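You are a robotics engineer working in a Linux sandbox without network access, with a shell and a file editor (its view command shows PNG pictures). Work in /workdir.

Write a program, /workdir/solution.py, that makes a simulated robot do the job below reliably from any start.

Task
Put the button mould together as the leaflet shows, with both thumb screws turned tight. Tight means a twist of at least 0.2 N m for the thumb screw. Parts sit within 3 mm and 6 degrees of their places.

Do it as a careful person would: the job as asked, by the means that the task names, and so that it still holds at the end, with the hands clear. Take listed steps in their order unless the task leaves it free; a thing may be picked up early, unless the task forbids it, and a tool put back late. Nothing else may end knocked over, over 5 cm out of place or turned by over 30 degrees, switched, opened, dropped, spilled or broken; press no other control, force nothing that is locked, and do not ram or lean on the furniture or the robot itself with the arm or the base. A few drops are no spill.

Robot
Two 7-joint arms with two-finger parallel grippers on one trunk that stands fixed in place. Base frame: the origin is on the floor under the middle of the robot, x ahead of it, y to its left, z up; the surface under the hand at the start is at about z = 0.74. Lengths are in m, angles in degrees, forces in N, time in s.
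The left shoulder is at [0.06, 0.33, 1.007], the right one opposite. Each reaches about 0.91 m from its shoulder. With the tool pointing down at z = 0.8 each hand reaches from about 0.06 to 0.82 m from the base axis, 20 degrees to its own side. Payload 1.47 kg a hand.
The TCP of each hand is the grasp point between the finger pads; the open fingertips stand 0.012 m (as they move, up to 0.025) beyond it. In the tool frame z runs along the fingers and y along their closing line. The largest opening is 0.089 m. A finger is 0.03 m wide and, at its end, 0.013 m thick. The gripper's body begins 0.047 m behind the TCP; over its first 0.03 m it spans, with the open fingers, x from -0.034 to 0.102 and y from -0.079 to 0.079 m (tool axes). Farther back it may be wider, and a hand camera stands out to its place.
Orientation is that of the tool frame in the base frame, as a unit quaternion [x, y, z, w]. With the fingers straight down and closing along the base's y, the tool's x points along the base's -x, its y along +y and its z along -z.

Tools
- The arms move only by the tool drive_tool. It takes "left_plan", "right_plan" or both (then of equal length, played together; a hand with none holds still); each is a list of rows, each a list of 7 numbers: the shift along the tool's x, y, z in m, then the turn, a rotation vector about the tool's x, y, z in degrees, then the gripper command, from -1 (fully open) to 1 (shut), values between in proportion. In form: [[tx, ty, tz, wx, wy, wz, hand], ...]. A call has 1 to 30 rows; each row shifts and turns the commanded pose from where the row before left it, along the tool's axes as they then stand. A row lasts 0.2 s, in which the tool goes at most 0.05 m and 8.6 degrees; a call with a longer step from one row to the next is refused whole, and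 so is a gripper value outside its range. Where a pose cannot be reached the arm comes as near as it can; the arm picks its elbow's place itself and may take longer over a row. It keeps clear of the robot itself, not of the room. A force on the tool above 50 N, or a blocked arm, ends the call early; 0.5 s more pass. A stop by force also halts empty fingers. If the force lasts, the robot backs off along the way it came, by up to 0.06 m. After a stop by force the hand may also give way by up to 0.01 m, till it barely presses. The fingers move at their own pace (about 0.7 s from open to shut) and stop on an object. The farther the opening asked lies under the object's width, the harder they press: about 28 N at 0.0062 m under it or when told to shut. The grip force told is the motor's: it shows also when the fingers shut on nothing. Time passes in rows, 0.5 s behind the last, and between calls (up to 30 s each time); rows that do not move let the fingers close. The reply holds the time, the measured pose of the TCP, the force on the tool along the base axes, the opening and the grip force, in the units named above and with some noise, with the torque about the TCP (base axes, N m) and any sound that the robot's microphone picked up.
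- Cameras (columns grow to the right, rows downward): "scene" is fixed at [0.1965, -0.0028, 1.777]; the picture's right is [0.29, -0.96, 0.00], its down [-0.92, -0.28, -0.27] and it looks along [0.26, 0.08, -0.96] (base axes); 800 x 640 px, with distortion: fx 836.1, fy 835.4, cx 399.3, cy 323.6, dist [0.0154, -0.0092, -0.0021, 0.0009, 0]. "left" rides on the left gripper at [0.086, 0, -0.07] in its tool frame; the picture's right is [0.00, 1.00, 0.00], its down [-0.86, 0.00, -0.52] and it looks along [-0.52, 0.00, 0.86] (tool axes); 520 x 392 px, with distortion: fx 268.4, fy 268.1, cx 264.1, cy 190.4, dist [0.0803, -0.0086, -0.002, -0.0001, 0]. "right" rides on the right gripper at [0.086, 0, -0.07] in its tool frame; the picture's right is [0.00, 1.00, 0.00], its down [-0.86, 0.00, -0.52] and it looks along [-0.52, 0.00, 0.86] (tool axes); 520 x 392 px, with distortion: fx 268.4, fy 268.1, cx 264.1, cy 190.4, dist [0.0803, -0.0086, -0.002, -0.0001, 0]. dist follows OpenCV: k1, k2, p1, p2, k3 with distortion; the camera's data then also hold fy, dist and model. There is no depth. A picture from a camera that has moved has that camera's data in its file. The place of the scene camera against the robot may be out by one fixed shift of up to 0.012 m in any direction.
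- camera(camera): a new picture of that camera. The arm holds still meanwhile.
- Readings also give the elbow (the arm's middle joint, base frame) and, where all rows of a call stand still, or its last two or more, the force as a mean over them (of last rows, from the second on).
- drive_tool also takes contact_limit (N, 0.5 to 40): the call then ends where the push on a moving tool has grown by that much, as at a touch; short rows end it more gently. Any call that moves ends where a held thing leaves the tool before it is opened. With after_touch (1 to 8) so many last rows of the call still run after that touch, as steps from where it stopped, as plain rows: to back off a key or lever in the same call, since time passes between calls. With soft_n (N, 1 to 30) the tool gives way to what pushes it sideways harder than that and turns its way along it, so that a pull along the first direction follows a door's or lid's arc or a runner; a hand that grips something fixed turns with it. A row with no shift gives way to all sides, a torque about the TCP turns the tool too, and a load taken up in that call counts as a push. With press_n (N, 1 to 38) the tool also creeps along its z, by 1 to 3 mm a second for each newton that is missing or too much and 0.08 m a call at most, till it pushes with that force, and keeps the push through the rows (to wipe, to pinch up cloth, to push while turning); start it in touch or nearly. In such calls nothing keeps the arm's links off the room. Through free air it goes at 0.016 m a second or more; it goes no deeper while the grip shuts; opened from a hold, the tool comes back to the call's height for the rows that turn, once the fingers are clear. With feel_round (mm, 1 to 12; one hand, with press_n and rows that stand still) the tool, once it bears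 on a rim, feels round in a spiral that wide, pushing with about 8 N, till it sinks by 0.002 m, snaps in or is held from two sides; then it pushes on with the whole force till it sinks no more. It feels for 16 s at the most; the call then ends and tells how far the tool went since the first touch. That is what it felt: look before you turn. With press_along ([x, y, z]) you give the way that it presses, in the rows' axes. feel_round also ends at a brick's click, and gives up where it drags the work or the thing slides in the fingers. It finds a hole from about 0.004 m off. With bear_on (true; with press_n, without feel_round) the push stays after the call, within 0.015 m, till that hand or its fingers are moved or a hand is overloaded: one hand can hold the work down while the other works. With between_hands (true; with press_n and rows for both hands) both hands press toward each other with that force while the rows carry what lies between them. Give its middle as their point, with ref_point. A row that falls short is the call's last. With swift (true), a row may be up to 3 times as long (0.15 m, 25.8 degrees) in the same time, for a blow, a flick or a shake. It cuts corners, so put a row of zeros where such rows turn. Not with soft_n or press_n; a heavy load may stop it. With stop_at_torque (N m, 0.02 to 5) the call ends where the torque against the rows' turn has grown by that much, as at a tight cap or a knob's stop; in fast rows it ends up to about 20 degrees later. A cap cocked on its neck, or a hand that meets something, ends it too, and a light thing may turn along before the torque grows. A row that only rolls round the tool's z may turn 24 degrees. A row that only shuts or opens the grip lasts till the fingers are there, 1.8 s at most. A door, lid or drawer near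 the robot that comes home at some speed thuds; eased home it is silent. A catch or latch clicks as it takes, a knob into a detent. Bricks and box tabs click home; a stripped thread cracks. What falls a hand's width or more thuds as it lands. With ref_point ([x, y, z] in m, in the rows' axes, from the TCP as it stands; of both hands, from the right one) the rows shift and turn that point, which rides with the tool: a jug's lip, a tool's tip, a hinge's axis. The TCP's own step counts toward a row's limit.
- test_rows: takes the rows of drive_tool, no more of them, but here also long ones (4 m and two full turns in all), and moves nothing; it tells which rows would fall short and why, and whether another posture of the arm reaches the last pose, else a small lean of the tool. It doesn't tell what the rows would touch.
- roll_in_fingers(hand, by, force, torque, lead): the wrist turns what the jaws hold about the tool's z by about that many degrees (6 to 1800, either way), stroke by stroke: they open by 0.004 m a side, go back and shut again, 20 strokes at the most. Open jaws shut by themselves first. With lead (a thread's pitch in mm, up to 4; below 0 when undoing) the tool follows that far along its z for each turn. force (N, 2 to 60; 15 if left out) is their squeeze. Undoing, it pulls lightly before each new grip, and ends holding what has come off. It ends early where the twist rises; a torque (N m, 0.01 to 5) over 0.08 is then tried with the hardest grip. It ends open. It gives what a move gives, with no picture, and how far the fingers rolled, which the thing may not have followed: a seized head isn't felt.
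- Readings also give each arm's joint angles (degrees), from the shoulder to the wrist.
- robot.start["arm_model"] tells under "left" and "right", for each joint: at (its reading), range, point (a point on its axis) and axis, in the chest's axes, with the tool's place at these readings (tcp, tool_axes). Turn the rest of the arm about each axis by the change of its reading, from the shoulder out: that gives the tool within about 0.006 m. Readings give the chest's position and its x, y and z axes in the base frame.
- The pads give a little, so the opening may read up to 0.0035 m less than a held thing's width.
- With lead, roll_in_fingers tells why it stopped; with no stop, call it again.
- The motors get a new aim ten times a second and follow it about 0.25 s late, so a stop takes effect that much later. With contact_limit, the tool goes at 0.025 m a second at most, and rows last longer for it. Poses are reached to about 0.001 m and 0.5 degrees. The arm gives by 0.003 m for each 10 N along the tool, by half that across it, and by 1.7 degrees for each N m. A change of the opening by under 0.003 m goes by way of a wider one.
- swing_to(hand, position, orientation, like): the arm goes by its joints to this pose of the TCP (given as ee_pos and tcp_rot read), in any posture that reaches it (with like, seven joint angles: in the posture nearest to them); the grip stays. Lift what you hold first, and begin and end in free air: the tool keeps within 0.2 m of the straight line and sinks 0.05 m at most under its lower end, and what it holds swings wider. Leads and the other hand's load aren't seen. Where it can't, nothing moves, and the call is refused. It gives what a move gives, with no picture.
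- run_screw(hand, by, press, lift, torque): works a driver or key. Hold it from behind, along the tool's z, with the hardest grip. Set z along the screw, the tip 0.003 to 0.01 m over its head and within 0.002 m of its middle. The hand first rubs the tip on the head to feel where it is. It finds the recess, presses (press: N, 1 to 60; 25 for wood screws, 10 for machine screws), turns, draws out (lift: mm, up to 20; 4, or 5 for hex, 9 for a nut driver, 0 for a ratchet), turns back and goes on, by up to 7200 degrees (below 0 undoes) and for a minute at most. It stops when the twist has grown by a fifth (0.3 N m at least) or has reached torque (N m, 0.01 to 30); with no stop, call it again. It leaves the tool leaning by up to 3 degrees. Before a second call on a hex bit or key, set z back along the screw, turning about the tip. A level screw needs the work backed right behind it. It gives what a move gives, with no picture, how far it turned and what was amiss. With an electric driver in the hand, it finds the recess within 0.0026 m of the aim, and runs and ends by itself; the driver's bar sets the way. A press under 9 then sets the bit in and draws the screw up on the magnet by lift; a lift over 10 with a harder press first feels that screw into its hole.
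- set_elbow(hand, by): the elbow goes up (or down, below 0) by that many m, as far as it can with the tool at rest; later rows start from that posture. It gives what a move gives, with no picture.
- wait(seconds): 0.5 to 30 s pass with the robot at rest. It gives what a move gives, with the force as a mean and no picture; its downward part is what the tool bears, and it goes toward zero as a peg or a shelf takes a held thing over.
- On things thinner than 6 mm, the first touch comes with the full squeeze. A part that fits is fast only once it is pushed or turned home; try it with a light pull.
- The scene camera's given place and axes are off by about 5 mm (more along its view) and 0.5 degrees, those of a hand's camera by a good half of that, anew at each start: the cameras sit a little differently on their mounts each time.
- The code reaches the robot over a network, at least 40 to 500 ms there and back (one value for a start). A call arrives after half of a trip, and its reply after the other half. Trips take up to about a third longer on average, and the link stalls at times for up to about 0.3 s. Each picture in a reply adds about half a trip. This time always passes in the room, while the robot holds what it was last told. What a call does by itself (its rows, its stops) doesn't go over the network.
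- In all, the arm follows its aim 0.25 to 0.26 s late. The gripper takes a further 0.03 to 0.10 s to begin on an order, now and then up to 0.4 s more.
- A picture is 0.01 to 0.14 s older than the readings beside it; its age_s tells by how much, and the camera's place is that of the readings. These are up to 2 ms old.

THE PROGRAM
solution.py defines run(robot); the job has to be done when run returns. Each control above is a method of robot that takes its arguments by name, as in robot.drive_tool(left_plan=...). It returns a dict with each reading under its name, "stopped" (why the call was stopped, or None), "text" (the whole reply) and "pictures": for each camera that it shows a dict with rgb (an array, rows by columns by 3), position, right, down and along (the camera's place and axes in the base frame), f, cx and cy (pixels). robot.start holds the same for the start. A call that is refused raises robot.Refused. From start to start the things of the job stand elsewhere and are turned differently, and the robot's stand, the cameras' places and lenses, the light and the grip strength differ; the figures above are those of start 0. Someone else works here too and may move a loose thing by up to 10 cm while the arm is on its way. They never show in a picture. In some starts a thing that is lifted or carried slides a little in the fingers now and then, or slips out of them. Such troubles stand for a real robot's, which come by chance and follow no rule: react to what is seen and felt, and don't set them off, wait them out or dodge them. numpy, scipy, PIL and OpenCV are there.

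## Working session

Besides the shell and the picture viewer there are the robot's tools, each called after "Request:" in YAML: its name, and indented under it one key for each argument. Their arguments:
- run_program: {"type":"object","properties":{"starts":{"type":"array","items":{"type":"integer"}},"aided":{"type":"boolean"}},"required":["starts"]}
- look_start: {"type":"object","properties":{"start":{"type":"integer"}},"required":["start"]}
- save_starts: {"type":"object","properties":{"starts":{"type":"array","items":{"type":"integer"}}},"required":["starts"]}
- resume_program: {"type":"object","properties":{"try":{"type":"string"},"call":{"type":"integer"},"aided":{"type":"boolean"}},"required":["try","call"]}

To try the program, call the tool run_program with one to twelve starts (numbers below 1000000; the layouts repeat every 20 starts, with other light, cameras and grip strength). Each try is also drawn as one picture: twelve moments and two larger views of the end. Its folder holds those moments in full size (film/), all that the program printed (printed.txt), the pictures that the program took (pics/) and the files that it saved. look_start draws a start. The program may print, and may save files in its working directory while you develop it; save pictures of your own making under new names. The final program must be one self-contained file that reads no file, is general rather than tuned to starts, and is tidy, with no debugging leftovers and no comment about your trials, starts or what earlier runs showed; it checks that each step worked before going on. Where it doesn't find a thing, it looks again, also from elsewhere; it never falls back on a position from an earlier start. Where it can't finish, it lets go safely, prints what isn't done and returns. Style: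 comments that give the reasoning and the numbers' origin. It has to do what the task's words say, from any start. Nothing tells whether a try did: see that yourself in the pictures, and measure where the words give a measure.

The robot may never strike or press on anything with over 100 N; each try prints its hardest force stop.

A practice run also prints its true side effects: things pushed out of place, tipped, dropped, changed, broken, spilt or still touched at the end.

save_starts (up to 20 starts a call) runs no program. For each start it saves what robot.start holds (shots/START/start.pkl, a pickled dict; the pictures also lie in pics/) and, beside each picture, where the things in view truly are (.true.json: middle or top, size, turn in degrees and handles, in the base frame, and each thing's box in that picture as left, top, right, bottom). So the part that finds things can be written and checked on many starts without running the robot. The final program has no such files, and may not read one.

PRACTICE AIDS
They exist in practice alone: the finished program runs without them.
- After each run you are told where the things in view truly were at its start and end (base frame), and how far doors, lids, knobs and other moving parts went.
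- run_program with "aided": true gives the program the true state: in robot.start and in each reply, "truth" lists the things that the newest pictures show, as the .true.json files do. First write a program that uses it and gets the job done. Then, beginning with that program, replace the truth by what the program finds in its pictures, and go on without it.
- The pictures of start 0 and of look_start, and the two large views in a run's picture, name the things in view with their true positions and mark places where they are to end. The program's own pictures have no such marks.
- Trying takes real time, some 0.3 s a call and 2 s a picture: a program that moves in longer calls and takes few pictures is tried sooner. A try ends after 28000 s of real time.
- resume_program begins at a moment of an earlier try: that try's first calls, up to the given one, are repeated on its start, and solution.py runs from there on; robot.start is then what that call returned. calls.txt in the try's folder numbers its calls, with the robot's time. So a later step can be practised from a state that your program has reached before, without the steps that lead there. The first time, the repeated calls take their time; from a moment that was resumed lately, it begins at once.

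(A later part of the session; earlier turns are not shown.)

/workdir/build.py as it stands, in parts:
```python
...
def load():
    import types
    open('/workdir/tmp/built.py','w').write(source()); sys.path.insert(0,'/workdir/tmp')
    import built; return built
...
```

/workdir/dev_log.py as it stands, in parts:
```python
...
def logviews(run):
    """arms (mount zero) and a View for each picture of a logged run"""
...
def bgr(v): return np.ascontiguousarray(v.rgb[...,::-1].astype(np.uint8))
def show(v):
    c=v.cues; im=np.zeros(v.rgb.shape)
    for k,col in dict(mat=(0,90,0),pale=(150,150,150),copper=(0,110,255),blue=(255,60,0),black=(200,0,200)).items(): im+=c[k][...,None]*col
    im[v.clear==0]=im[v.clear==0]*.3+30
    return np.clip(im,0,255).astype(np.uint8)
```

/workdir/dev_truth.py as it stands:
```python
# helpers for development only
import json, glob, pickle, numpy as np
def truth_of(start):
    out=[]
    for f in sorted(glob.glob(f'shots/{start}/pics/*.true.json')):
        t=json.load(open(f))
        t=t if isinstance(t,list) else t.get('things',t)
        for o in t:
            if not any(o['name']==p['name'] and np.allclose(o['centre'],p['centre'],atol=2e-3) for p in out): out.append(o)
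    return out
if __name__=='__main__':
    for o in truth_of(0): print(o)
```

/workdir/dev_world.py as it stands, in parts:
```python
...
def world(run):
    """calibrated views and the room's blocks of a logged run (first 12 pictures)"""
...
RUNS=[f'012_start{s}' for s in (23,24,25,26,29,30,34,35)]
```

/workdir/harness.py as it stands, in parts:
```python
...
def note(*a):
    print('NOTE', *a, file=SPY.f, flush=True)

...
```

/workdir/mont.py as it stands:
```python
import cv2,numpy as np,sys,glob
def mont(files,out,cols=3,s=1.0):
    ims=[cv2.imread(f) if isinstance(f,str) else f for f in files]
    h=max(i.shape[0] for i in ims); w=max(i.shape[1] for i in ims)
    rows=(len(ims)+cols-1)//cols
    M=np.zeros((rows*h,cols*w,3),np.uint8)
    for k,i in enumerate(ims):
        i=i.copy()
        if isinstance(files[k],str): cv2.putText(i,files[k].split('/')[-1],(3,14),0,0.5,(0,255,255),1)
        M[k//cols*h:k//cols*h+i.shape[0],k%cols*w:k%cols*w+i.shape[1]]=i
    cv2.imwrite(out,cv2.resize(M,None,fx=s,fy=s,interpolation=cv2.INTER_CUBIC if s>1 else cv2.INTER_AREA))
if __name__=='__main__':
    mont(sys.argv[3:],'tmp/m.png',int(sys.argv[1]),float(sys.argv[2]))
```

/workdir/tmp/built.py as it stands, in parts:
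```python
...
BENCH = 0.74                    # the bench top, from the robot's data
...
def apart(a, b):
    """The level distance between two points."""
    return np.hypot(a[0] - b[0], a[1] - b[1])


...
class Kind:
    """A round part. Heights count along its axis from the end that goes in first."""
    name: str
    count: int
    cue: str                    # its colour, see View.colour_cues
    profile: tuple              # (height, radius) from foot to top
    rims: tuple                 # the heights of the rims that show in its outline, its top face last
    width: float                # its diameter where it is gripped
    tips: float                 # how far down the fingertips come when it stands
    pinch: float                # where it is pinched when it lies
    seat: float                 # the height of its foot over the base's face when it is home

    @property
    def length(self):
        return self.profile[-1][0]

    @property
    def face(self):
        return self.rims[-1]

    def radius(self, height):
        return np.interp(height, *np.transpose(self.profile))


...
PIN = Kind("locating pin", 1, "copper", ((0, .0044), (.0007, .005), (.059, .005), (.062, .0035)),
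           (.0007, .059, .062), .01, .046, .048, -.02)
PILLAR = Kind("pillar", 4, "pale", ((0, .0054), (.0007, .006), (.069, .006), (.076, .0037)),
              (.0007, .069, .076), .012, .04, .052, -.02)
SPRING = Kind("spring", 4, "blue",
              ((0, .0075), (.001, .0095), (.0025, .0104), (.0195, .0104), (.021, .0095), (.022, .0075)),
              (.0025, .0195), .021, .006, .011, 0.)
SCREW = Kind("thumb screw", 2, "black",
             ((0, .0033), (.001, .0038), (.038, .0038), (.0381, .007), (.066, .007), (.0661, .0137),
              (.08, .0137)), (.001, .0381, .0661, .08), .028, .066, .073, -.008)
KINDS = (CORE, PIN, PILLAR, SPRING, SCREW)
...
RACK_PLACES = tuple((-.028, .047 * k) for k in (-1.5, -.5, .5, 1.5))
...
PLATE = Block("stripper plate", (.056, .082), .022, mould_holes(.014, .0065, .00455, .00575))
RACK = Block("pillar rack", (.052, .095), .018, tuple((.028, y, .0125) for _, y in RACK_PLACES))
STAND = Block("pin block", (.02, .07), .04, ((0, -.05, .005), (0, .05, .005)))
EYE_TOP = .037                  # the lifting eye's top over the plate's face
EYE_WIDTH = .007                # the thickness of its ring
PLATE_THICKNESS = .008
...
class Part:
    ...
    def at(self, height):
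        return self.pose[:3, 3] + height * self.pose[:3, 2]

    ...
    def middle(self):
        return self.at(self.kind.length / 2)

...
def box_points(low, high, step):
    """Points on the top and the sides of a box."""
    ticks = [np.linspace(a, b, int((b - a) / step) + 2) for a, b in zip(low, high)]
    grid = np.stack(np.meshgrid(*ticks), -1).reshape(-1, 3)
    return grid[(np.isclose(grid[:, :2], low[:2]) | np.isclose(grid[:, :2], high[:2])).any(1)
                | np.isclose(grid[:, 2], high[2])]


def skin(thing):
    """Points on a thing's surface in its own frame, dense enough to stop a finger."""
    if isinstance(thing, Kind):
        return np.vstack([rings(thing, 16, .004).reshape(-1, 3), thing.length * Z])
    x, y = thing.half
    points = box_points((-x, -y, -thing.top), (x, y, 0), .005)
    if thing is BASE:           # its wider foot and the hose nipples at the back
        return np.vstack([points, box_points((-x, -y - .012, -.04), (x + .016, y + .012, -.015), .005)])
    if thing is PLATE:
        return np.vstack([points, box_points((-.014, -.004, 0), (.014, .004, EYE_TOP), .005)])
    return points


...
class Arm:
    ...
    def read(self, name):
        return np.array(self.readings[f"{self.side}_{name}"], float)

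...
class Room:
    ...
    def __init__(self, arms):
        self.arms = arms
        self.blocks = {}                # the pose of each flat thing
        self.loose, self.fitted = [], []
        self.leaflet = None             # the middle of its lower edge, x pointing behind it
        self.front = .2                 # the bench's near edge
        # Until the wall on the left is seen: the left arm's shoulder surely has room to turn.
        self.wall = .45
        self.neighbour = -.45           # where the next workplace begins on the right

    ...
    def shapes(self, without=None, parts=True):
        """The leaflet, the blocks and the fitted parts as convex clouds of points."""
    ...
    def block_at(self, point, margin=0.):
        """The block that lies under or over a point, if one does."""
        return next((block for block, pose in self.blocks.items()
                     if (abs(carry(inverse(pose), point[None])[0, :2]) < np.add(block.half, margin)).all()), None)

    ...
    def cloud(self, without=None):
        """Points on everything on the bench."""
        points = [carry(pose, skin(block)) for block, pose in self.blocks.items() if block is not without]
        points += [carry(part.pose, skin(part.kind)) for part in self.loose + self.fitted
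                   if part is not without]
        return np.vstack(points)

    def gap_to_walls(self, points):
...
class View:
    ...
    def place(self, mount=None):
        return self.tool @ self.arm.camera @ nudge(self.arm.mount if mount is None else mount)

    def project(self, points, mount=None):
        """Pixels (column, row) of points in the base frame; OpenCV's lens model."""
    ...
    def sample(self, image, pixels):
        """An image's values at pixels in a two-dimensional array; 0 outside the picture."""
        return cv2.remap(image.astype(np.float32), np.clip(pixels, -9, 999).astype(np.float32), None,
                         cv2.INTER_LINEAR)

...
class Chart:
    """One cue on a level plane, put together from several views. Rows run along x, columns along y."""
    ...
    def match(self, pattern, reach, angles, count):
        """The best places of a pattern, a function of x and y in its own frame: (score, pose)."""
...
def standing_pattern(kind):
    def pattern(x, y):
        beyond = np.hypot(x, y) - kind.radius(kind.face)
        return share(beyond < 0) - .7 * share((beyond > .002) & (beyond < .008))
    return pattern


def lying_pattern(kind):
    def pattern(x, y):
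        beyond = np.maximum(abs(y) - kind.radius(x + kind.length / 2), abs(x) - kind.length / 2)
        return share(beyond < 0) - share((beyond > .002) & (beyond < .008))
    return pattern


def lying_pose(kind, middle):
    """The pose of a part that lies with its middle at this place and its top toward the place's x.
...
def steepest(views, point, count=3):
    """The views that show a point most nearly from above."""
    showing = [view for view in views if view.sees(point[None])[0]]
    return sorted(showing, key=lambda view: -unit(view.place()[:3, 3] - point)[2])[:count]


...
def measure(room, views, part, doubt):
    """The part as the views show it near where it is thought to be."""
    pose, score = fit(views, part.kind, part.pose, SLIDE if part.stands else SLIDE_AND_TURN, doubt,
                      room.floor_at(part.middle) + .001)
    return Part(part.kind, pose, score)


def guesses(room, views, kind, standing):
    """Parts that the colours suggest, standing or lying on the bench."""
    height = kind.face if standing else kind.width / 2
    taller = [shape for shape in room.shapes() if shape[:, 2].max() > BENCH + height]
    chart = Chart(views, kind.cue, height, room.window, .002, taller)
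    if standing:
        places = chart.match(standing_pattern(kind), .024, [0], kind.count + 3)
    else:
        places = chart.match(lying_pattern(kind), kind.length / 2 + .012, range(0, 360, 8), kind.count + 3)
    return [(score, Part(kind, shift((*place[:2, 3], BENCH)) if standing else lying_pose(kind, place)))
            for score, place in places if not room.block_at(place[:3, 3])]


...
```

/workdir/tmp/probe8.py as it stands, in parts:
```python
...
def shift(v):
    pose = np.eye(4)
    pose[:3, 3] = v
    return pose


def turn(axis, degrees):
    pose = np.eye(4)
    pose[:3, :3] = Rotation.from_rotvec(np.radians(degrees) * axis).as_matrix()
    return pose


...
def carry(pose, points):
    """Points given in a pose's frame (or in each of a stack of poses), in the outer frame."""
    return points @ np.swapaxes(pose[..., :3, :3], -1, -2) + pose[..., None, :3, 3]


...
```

View /workdir/tmp/m.png

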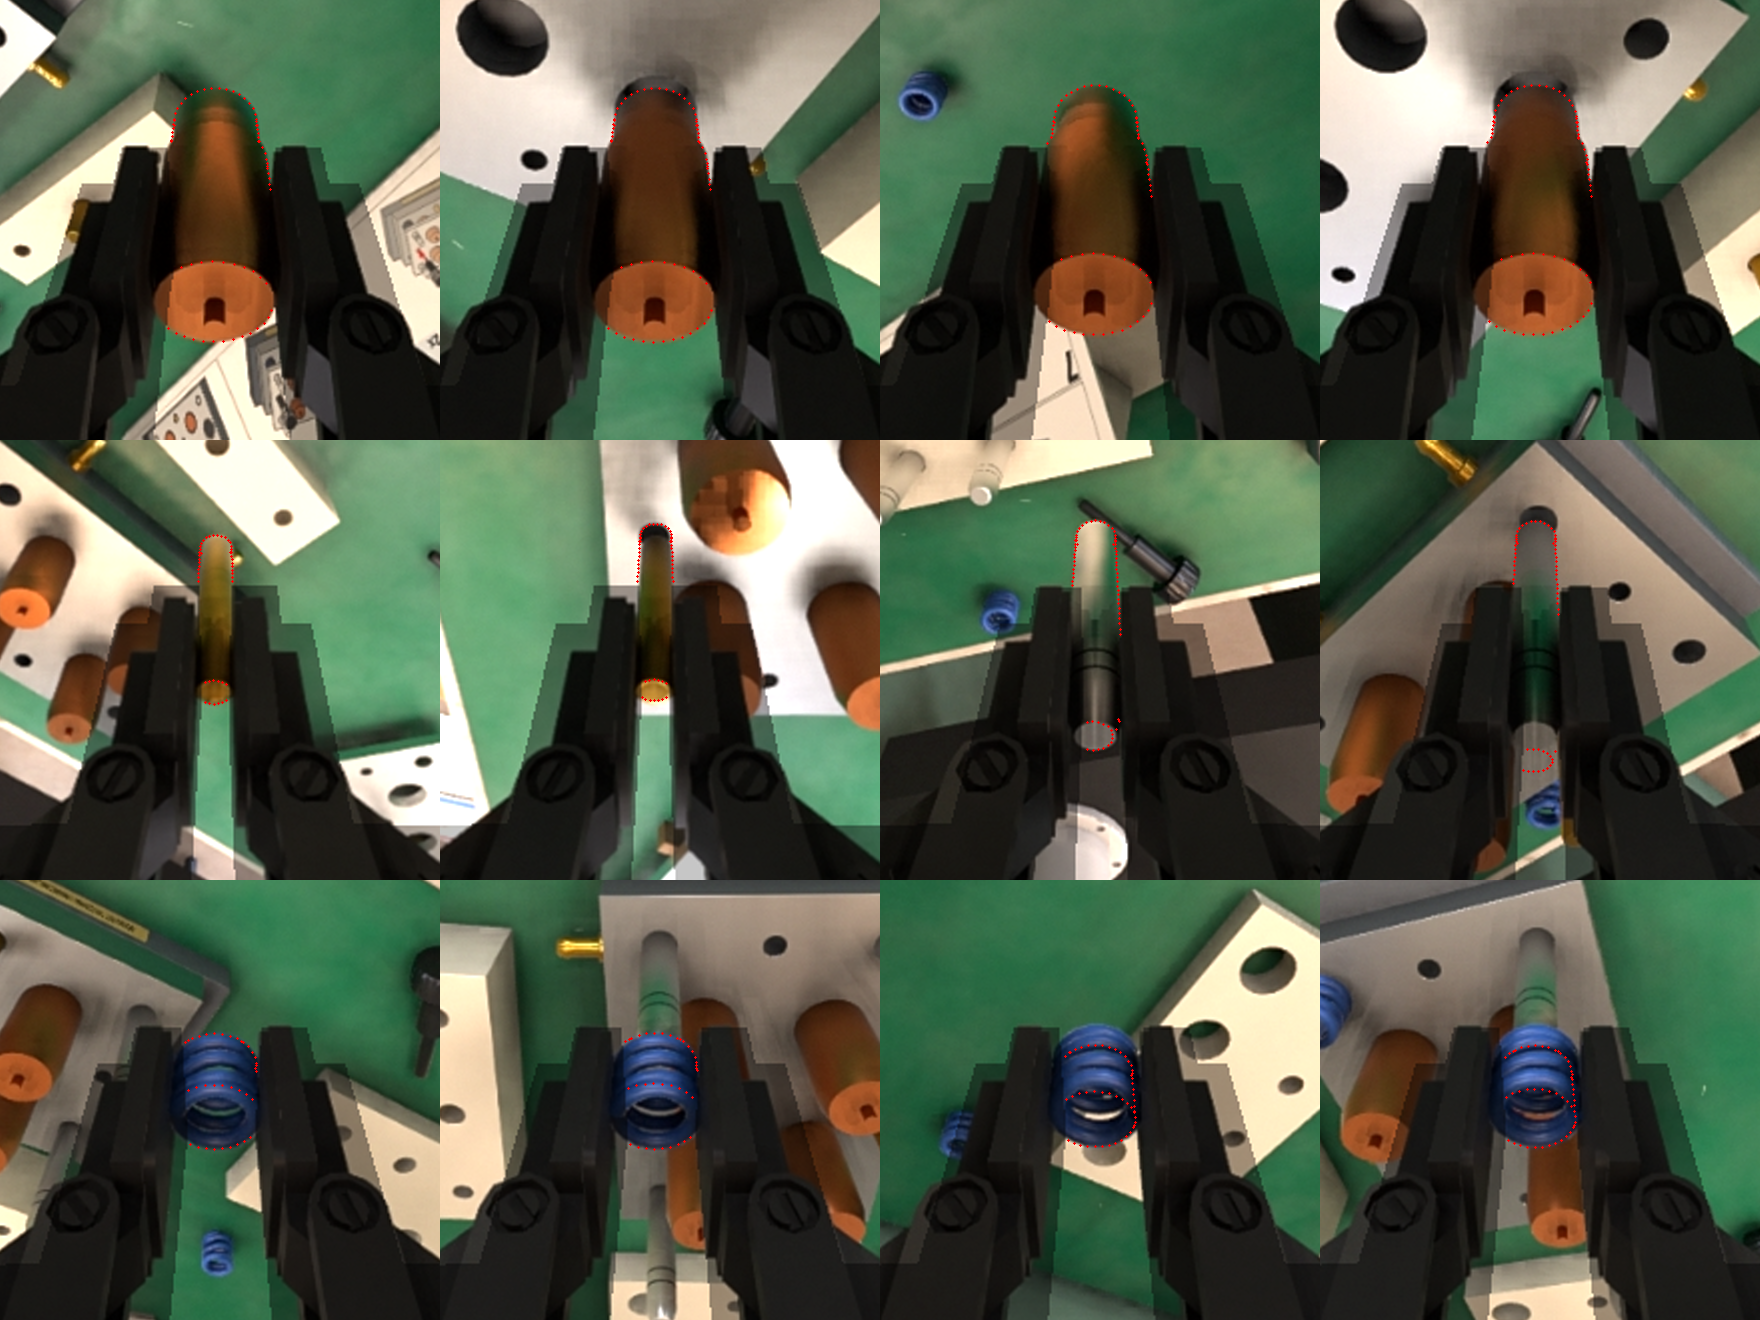

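```bash
cd /workdir && sed -n '/P = list(room.loose)/,$p' tmp/probe8.py | cut -c1-220; grep -n "roll_in" -A1 runs/008_start0/printed.txt | cut -c1-420 | head -20; python3 - <<'E'
import sys; sys.path.insert(0,'/workdir/tmp')
from dev_world import *
from mont import mont
arms,V=logviews('008_start0'); M=pickle.load(open('tmp/mounts0.pkl','rb'))
for h in arms: arms[h].mount=M[h]
pose=shift((.4317,-.3107,.754))@turn(Z,-26.8)
ims=[]
for i,h in ((79,.762),(80,.754)):
    v=V[i]; xs=np.arange(-.1,.1,.0005); g=np.stack(np.meshgrid(xs,xs,[h-.754],indexing='ij'),-1)[:,:,0]
    im=v.sample(v.rgb,v.project(carry(pose,g.reshape(-1,3)).reshape(g.shape)))[...,::-1].astype(np.uint8).copy()
    for k in range(0,400,40): im[k,:8]=255; im[:8,k]=255
    ims.append(im)
ims+= [bgr(V[80]),bgr(V[81])]
mont(ims,'tmp/m.png',4,.9)
E
```

```text
    P = list(room.loose)

    for part, hole in zip(P[:4], [(.024, -.031), (.024, .031), (-.024, -.031), (-.024, .031)]): fit(part, hole, left)
    fit(P[4], PIN_HOLES[0], right)
    for part, hole in zip(P[5:9], [(.04, -.066), (-.04, -.066), (.04, .066), (-.04, .066)]): fit(part, hole, left)
    for part, hole in zip(P[9:13], [(.04, -.066), (-.04, -.066), (.04, .066), (-.04, .066)]): fit(part, hole, left)
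    holds = [(0, shift((.01 + tip_of(.007)) * Z) @ turn(Z, a) @ DOWN) for a in (0, 180)]
    seat = room.blocks[BASE] @ shift(PLATE_SEAT * Z)
    arm, leave, hold = carry_one(PLATE, room.blocks[PLATE][None], seat[None], holds, room.cloud(PLATE), right)
    home = seat @ hold; above = shift(.04 * Z) @ home
    arm.line(above); arm.settle(above); look(arm)
    arm.line(shift(-.001 * Z) @ home, .01, contact_limit=5)
    print('  left over', (arm.pose[:3, 3] - home[:3, 3]) * 1000); look(arm)
    if arm.pose[2, 3] - home[2, 3] > .004: arm.drive([np.zeros(6)] * 2, press_n=3, feel_round=3)
    print('  left over', (arm.pose[:3, 3] - home[:3, 3]) * 1000); look(arm)
    if arm.pose[2, 3] - home[2, 3] > .004: raise Trouble('plate not down')
    arm.fingers(leave.opening); arm.load = np.zeros((0, 3)); arm.rise(.02, .007); arm.line(leave.high); look(arm)
    room.blocks[PLATE] = seat
    for part, hole in zip(P[13:][::-1], SCREW_HOLES):
        fit(part, hole, right)
        arm = right; seat = room.fitted[-1].pose
        reach = best_reach(room, arm, SCREW, spun(seat), next(standing_holds(SCREW))[1], room.cloud(room.fitted[-1]), arm.joints, (.007,), .1)
        arm.fingers(reach.opening); go(arm, reach.high, reach.joints); look(arm)
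        near = shift(.025 * Z) @ reach.low; arm.line(near); arm.settle(near); look(arm)
        arm.line(reach.low, .01, contact_limit=6); arm.settle(reach.low)
        for k in range(4):
            r = arm.call('roll_in_fingers', hand=arm.side, by=1440, lead=1.25, torque=.3, force=15); look(arm)
            if r['stopped']: break
        arm.fingers(reach.opening); arm.line(reach.high); look(arm)
    park(right)

403:  #387 roll_in_fingers right t=548.9 [440.2 -76.1 867.1] F [-0.5, -0.6, 0.7] o 0.042 {'by': 1440, 'lead': 1.25, 'torque': 0.3, 'force': 15} | 
404-     TEXT 9, 1.2938] / chest position: [-0.0001, 0.0001, 1.0071] / chest axes: [[1.0, 0.0, 0.0], [0.0, 1.0, 0.0], [0.0, 0.0, 1.0]] / fingers rolled: 1050.0 / strokes: 7
405:  #389 roll_in_fingers right t=609.0 [440.2 -75.  864.3] F [0.4, 0.4, 0.5] o 0.042 {'by': 1440, 'lead': 1.25, 'torque': 0.3, 'force': 15} | 
406-     TEXT 2938] / chest position: [-0.0001, 0.0001, 1.0071] / chest axes: [[1.0, 0.0, 0.0], [0.0, 1.0, 0.0], [0.0, 0.0, 1.0]] / fingers rolled: 900.0 / strokes: 6
407:  #391 roll_in_fingers right t=632.8 [440.3 -75.8 864. ] F [-0.3, -0.4, 0.5] o 0.0428 {'by': 1440, 'lead': 1.25, 'torque': 0.3, 'force': 15} | the twist at the wrist rose to the torque asked for
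408-     TEXT 8, 1.2914] / chest position: [-0.0001, 0.0001, 1.0071] / chest axes: [[1.0, 0.0, 0.0], [0.0, 1.0, 0.0], [0.0, 0.0, 1.0]] / fingers rolled: 110.0 / strokes: 3 / stopped: the twist at the wrist rose to the torque asked for
```

View /workdir/tmp/m.png

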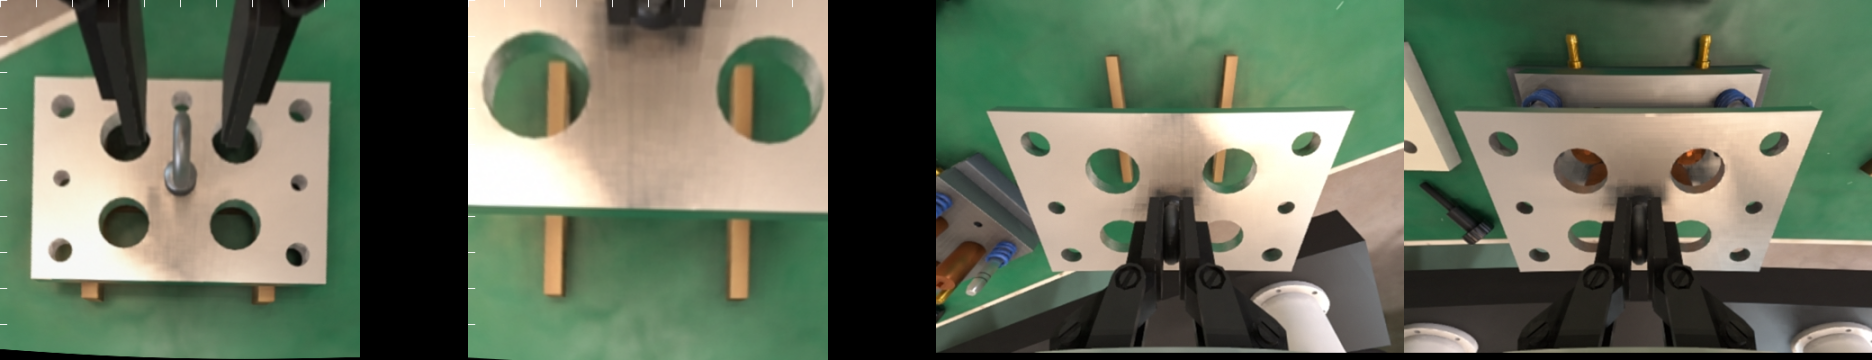

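```bash
cd /workdir && python3 - <<'E'
s=open('src/b_things.py').read()
s=s.replace('''def skin(thing):''','''REST = np.vstack([box_points((-.066, y - .005, -PLATE.top), (.066, y + .005, -PLATE_THICKNESS), .005)
                  for y in (-.051, .051)])      # the two strips under the plate, in the plate's frame


def skin(thing):''')
s=s.replace("EYE_WIDTH = .007 ","EYE_WIDTH = .008 ")
open('src/b_things.py','w').write(s)
s=open('src/d_room.py').read()
s=s.replace('''        self.loose, self.fitted = [], []
''','''        self.loose, self.fitted = [], []
        self.rest = np.zeros((0, 3))    # points on the strips on which the plate lay
''')
s=s.replace("        return np.vstack(points)\n","        return np.vstack([*points, self.rest])\n")
open('src/d_room.py','w').write(s)

s=open('src/g_find.py').read()
s=s[:s.index('def guesses(')]+'''def guesses(room, views, kind, standing, window):
    """Parts that the colours suggest, standing or lying on the bench."""
    height = kind.face if standing else kind.width / 2
    taller = [shape for shape in room.shapes() if shape[:, 2].max() > BENCH + height]
    chart = Chart(views, kind.cue, height, window, .002, taller)
    if standing:
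        places = chart.match(standing_pattern(kind), .024, [0], kind.count + 4)
    else:
        places = chart.match(lying_pattern(kind), kind.length / 2 + .012, range(0, 360, 8), kind.count + 4)
    places = [place for score, place in places if score > .2 and not room.block_at(place[:3, 3])]
    if standing:
        return [Part(kind, shift((*place[:2, 3], BENCH))) for place in places]
    return [Part(kind, lying_pose(kind, place @ turn(Z, flip))) for place in places for flip in (0, 180)]


def homes(room, kind):
    """The pillars come in their rack, and the pin in its block."""
    block, places = {PILLAR: (RACK, RACK_PLACES), PIN: (STAND, ((0, 0),))}.get(kind, (None, ()))
    return [Part(kind, room.blocks[block] @ shift((*place, -block.top))) for place in places
            if block in room.blocks]


def overlap(a, b):
    along_a, along_b = (np.linspace(part.at(.004), part.at(part.kind.length - .004), 12) for part in (a, b))
    return np.linalg.norm(along_a[:, None] - along_b, axis=2).min() < .008


def find_parts(room, views, window):
    """Replaces what is known of the loose parts in a window by what the views show.

    True parts show 0.7 or more of their edges, chance fits up to 0.5.
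    """
    def inside(part):
        return (window[0] < part.middle[:2]).all() and (part.middle[:2] < window[1]).all()

    room.loose = [part for part in room.loose if not inside(part)]
    for kind in KINDS:
        # A spring looks much the same standing or lying, so both are weighed at once.
        ways = {SPRING: [(True, False)], SCREW: [(False,)]}.get(kind, [(), (True,), (False,)])
        for stances in ways:
            if not room.missing(kind):
                break
            parts = [part for standing in stances for part in guesses(room, views, kind, standing, window)]
            parts = [measure(room, above, part, .004) for part in (parts if stances else homes(room, kind))
                     if inside(part) and (above := steepest(views, part.middle))]
            note(kind.name, stances, [(np.round(p.middle[:2] * 1000).tolist(), round(float(p.score), 2)) for p in parts])  # DEV
            for part in sorted(parts, key=lambda part: -part.score):
                if part.score > .6 and room.missing(kind) and not any(overlap(part, other) for other in room.loose):
                    room.loose.append(part)
'''
open('src/g_find.py','w').write(s)
s=open('src/d_room.py').read()
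s=s.replace('''    @property
    def window(self):''','''    def missing(self, kind):
        return kind.count - sum(part.kind is kind for part in self.loose + self.fitted)

    @property
    def window(self):''')
open('src/d_room.py','w').write(s)
E
cat > build.py <<'E'
import glob,sys
def source(dev=True):
    text=''.join(open(f).read() for f in sorted(glob.glob('/workdir/src/?_*.py')))
    return text if dev else ''.join(l for l in text.splitlines(True) if not l.rstrip().endswith('# DEV'))
def load():
    open('/workdir/tmp/built.py','w').write(source()+'\nNOTES=False\ndef note(*a):\n    if NOTES: print("NOTE",*a)\n'); sys.path.insert(0,'/workdir/tmp')
    import built; return built
if __name__=='__main__':
    dev='dev' in sys.argv
    open('/workdir/solution.py','w').write(source(dev)+(open('/workdir/harness.py').read() if dev else '')+''.join(open(f).read() for f in sys.argv[2:]))
E
cat > tmp/t12.py <<'E'
import sys; sys.path.insert(0,'/workdir')
from dev_world import *
import time
for r in RUNS:
    room,V=world(r); out=[]
    for g in homes(room,PILLAR)+homes(room,PIN)+[Part(k,room.blocks[STAND]@shift((0,y,-.04))) for y in(-.05,.05) for k in (PIN,PILLAR)]+[Part(PILLAR,room.blocks[RACK]@shift((x,y,-.018))) for x,y in((.028,.0235),(-.028,0))]:
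        vs=steepest(V[:6],g.middle); p=measure(room,vs,g,.004); q=measure(room,vs,g,.0015)
        out.append(f"{p.score:.2f}/{q.score:.2f}({apart(q.middle,g.middle)*1000:.1f})")
    print(r,' '.join(out))
E
python3 tmp/t12.py
```

```text
012_start23 0.93/0.93(0.7) 0.77/0.77(0.8) 0.60/0.62(1.2) 0.49/0.49(0.4) 0.81/0.81(0.3) 0.21/0.21(1.6) 0.20/0.20(2.3) 0.15/0.14(1.7) 0.21/0.21(2.8) 0.26/0.26(1.3) 0.29/0.28(2.3)
012_start24 0.87/0.87(0.6) 0.85/0.85(0.4) 0.79/0.79(0.6) 0.86/0.86(0.8) 0.88/0.85(0.2) 0.50/0.49(4.0) 0.20/0.20(2.8) 0.15/0.15(0.7) 0.20/0.20(2.1) 0.16/0.17(2.0) 0.17/0.18(5.2)
012_start25 0.85/0.85(0.5) 0.73/0.73(1.3) 0.78/0.78(1.3) 0.86/0.86(1.4) 0.90/0.90(0.2) 0.17/0.17(2.1) 0.16/0.15(2.7) 0.15/0.13(1.4) 0.15/0.15(3.1) 0.31/0.29(0.3) 0.13/0.12(1.1)
012_start26 0.83/0.83(0.1) 0.82/0.82(0.8) 0.77/0.77(1.1) 0.70/0.71(0.7) 0.87/0.87(0.3) 0.26/0.26(1.1) 0.16/0.18(3.5) 0.09/0.09(0.8) 0.12/0.12(4.0) 0.28/0.31(3.0) 0.19/0.21(4.1)
012_start29 0.93/0.95(0.2) 0.65/0.65(1.3) 0.71/0.72(0.4) 0.75/0.79(1.1) 0.89/0.89(0.8) 0.17/0.21(1.0) 0.18/0.17(2.0) 0.13/0.13(1.1) 0.14/0.14(3.1) 0.31/0.31(1.1) 0.16/0.18(3.5)
012_start30 0.87/0.87(0.4) 0.72/0.72(0.8) 0.69/0.69(0.9) 0.67/0.67(0.7) 0.90/0.92(0.7) 0.22/0.22(1.5) 0.13/0.13(2.7) 0.33/0.34(2.6) 0.18/0.18(2.4) 0.17/0.35(4.8) 0.17/0.10(2.1)
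012_start34 0.90/0.90(1.4) 0.77/0.77(1.1) 0.77/0.78(0.5) 0.84/0.85(0.5) 0.95/0.95(0.4) 0.17/0.16(1.0) 0.17/0.17(2.1) 0.13/0.12(0.6) 0.21/0.21(3.9) 0.28/0.28(1.8) 0.30/0.30(1.7)
012_start35 0.87/0.87(0.4) 0.80/0.80(0.7) 0.75/0.75(0.5) 0.75/0.75(0.6) 0.88/0.88(0.9) 0.19/0.19(2.2) 0.18/0.18(3.1) 0.34/0.35(2.1) 0.15/0.12(2.6) 0.25/0.24(2.5) 0.11/0.11(2.6)
```

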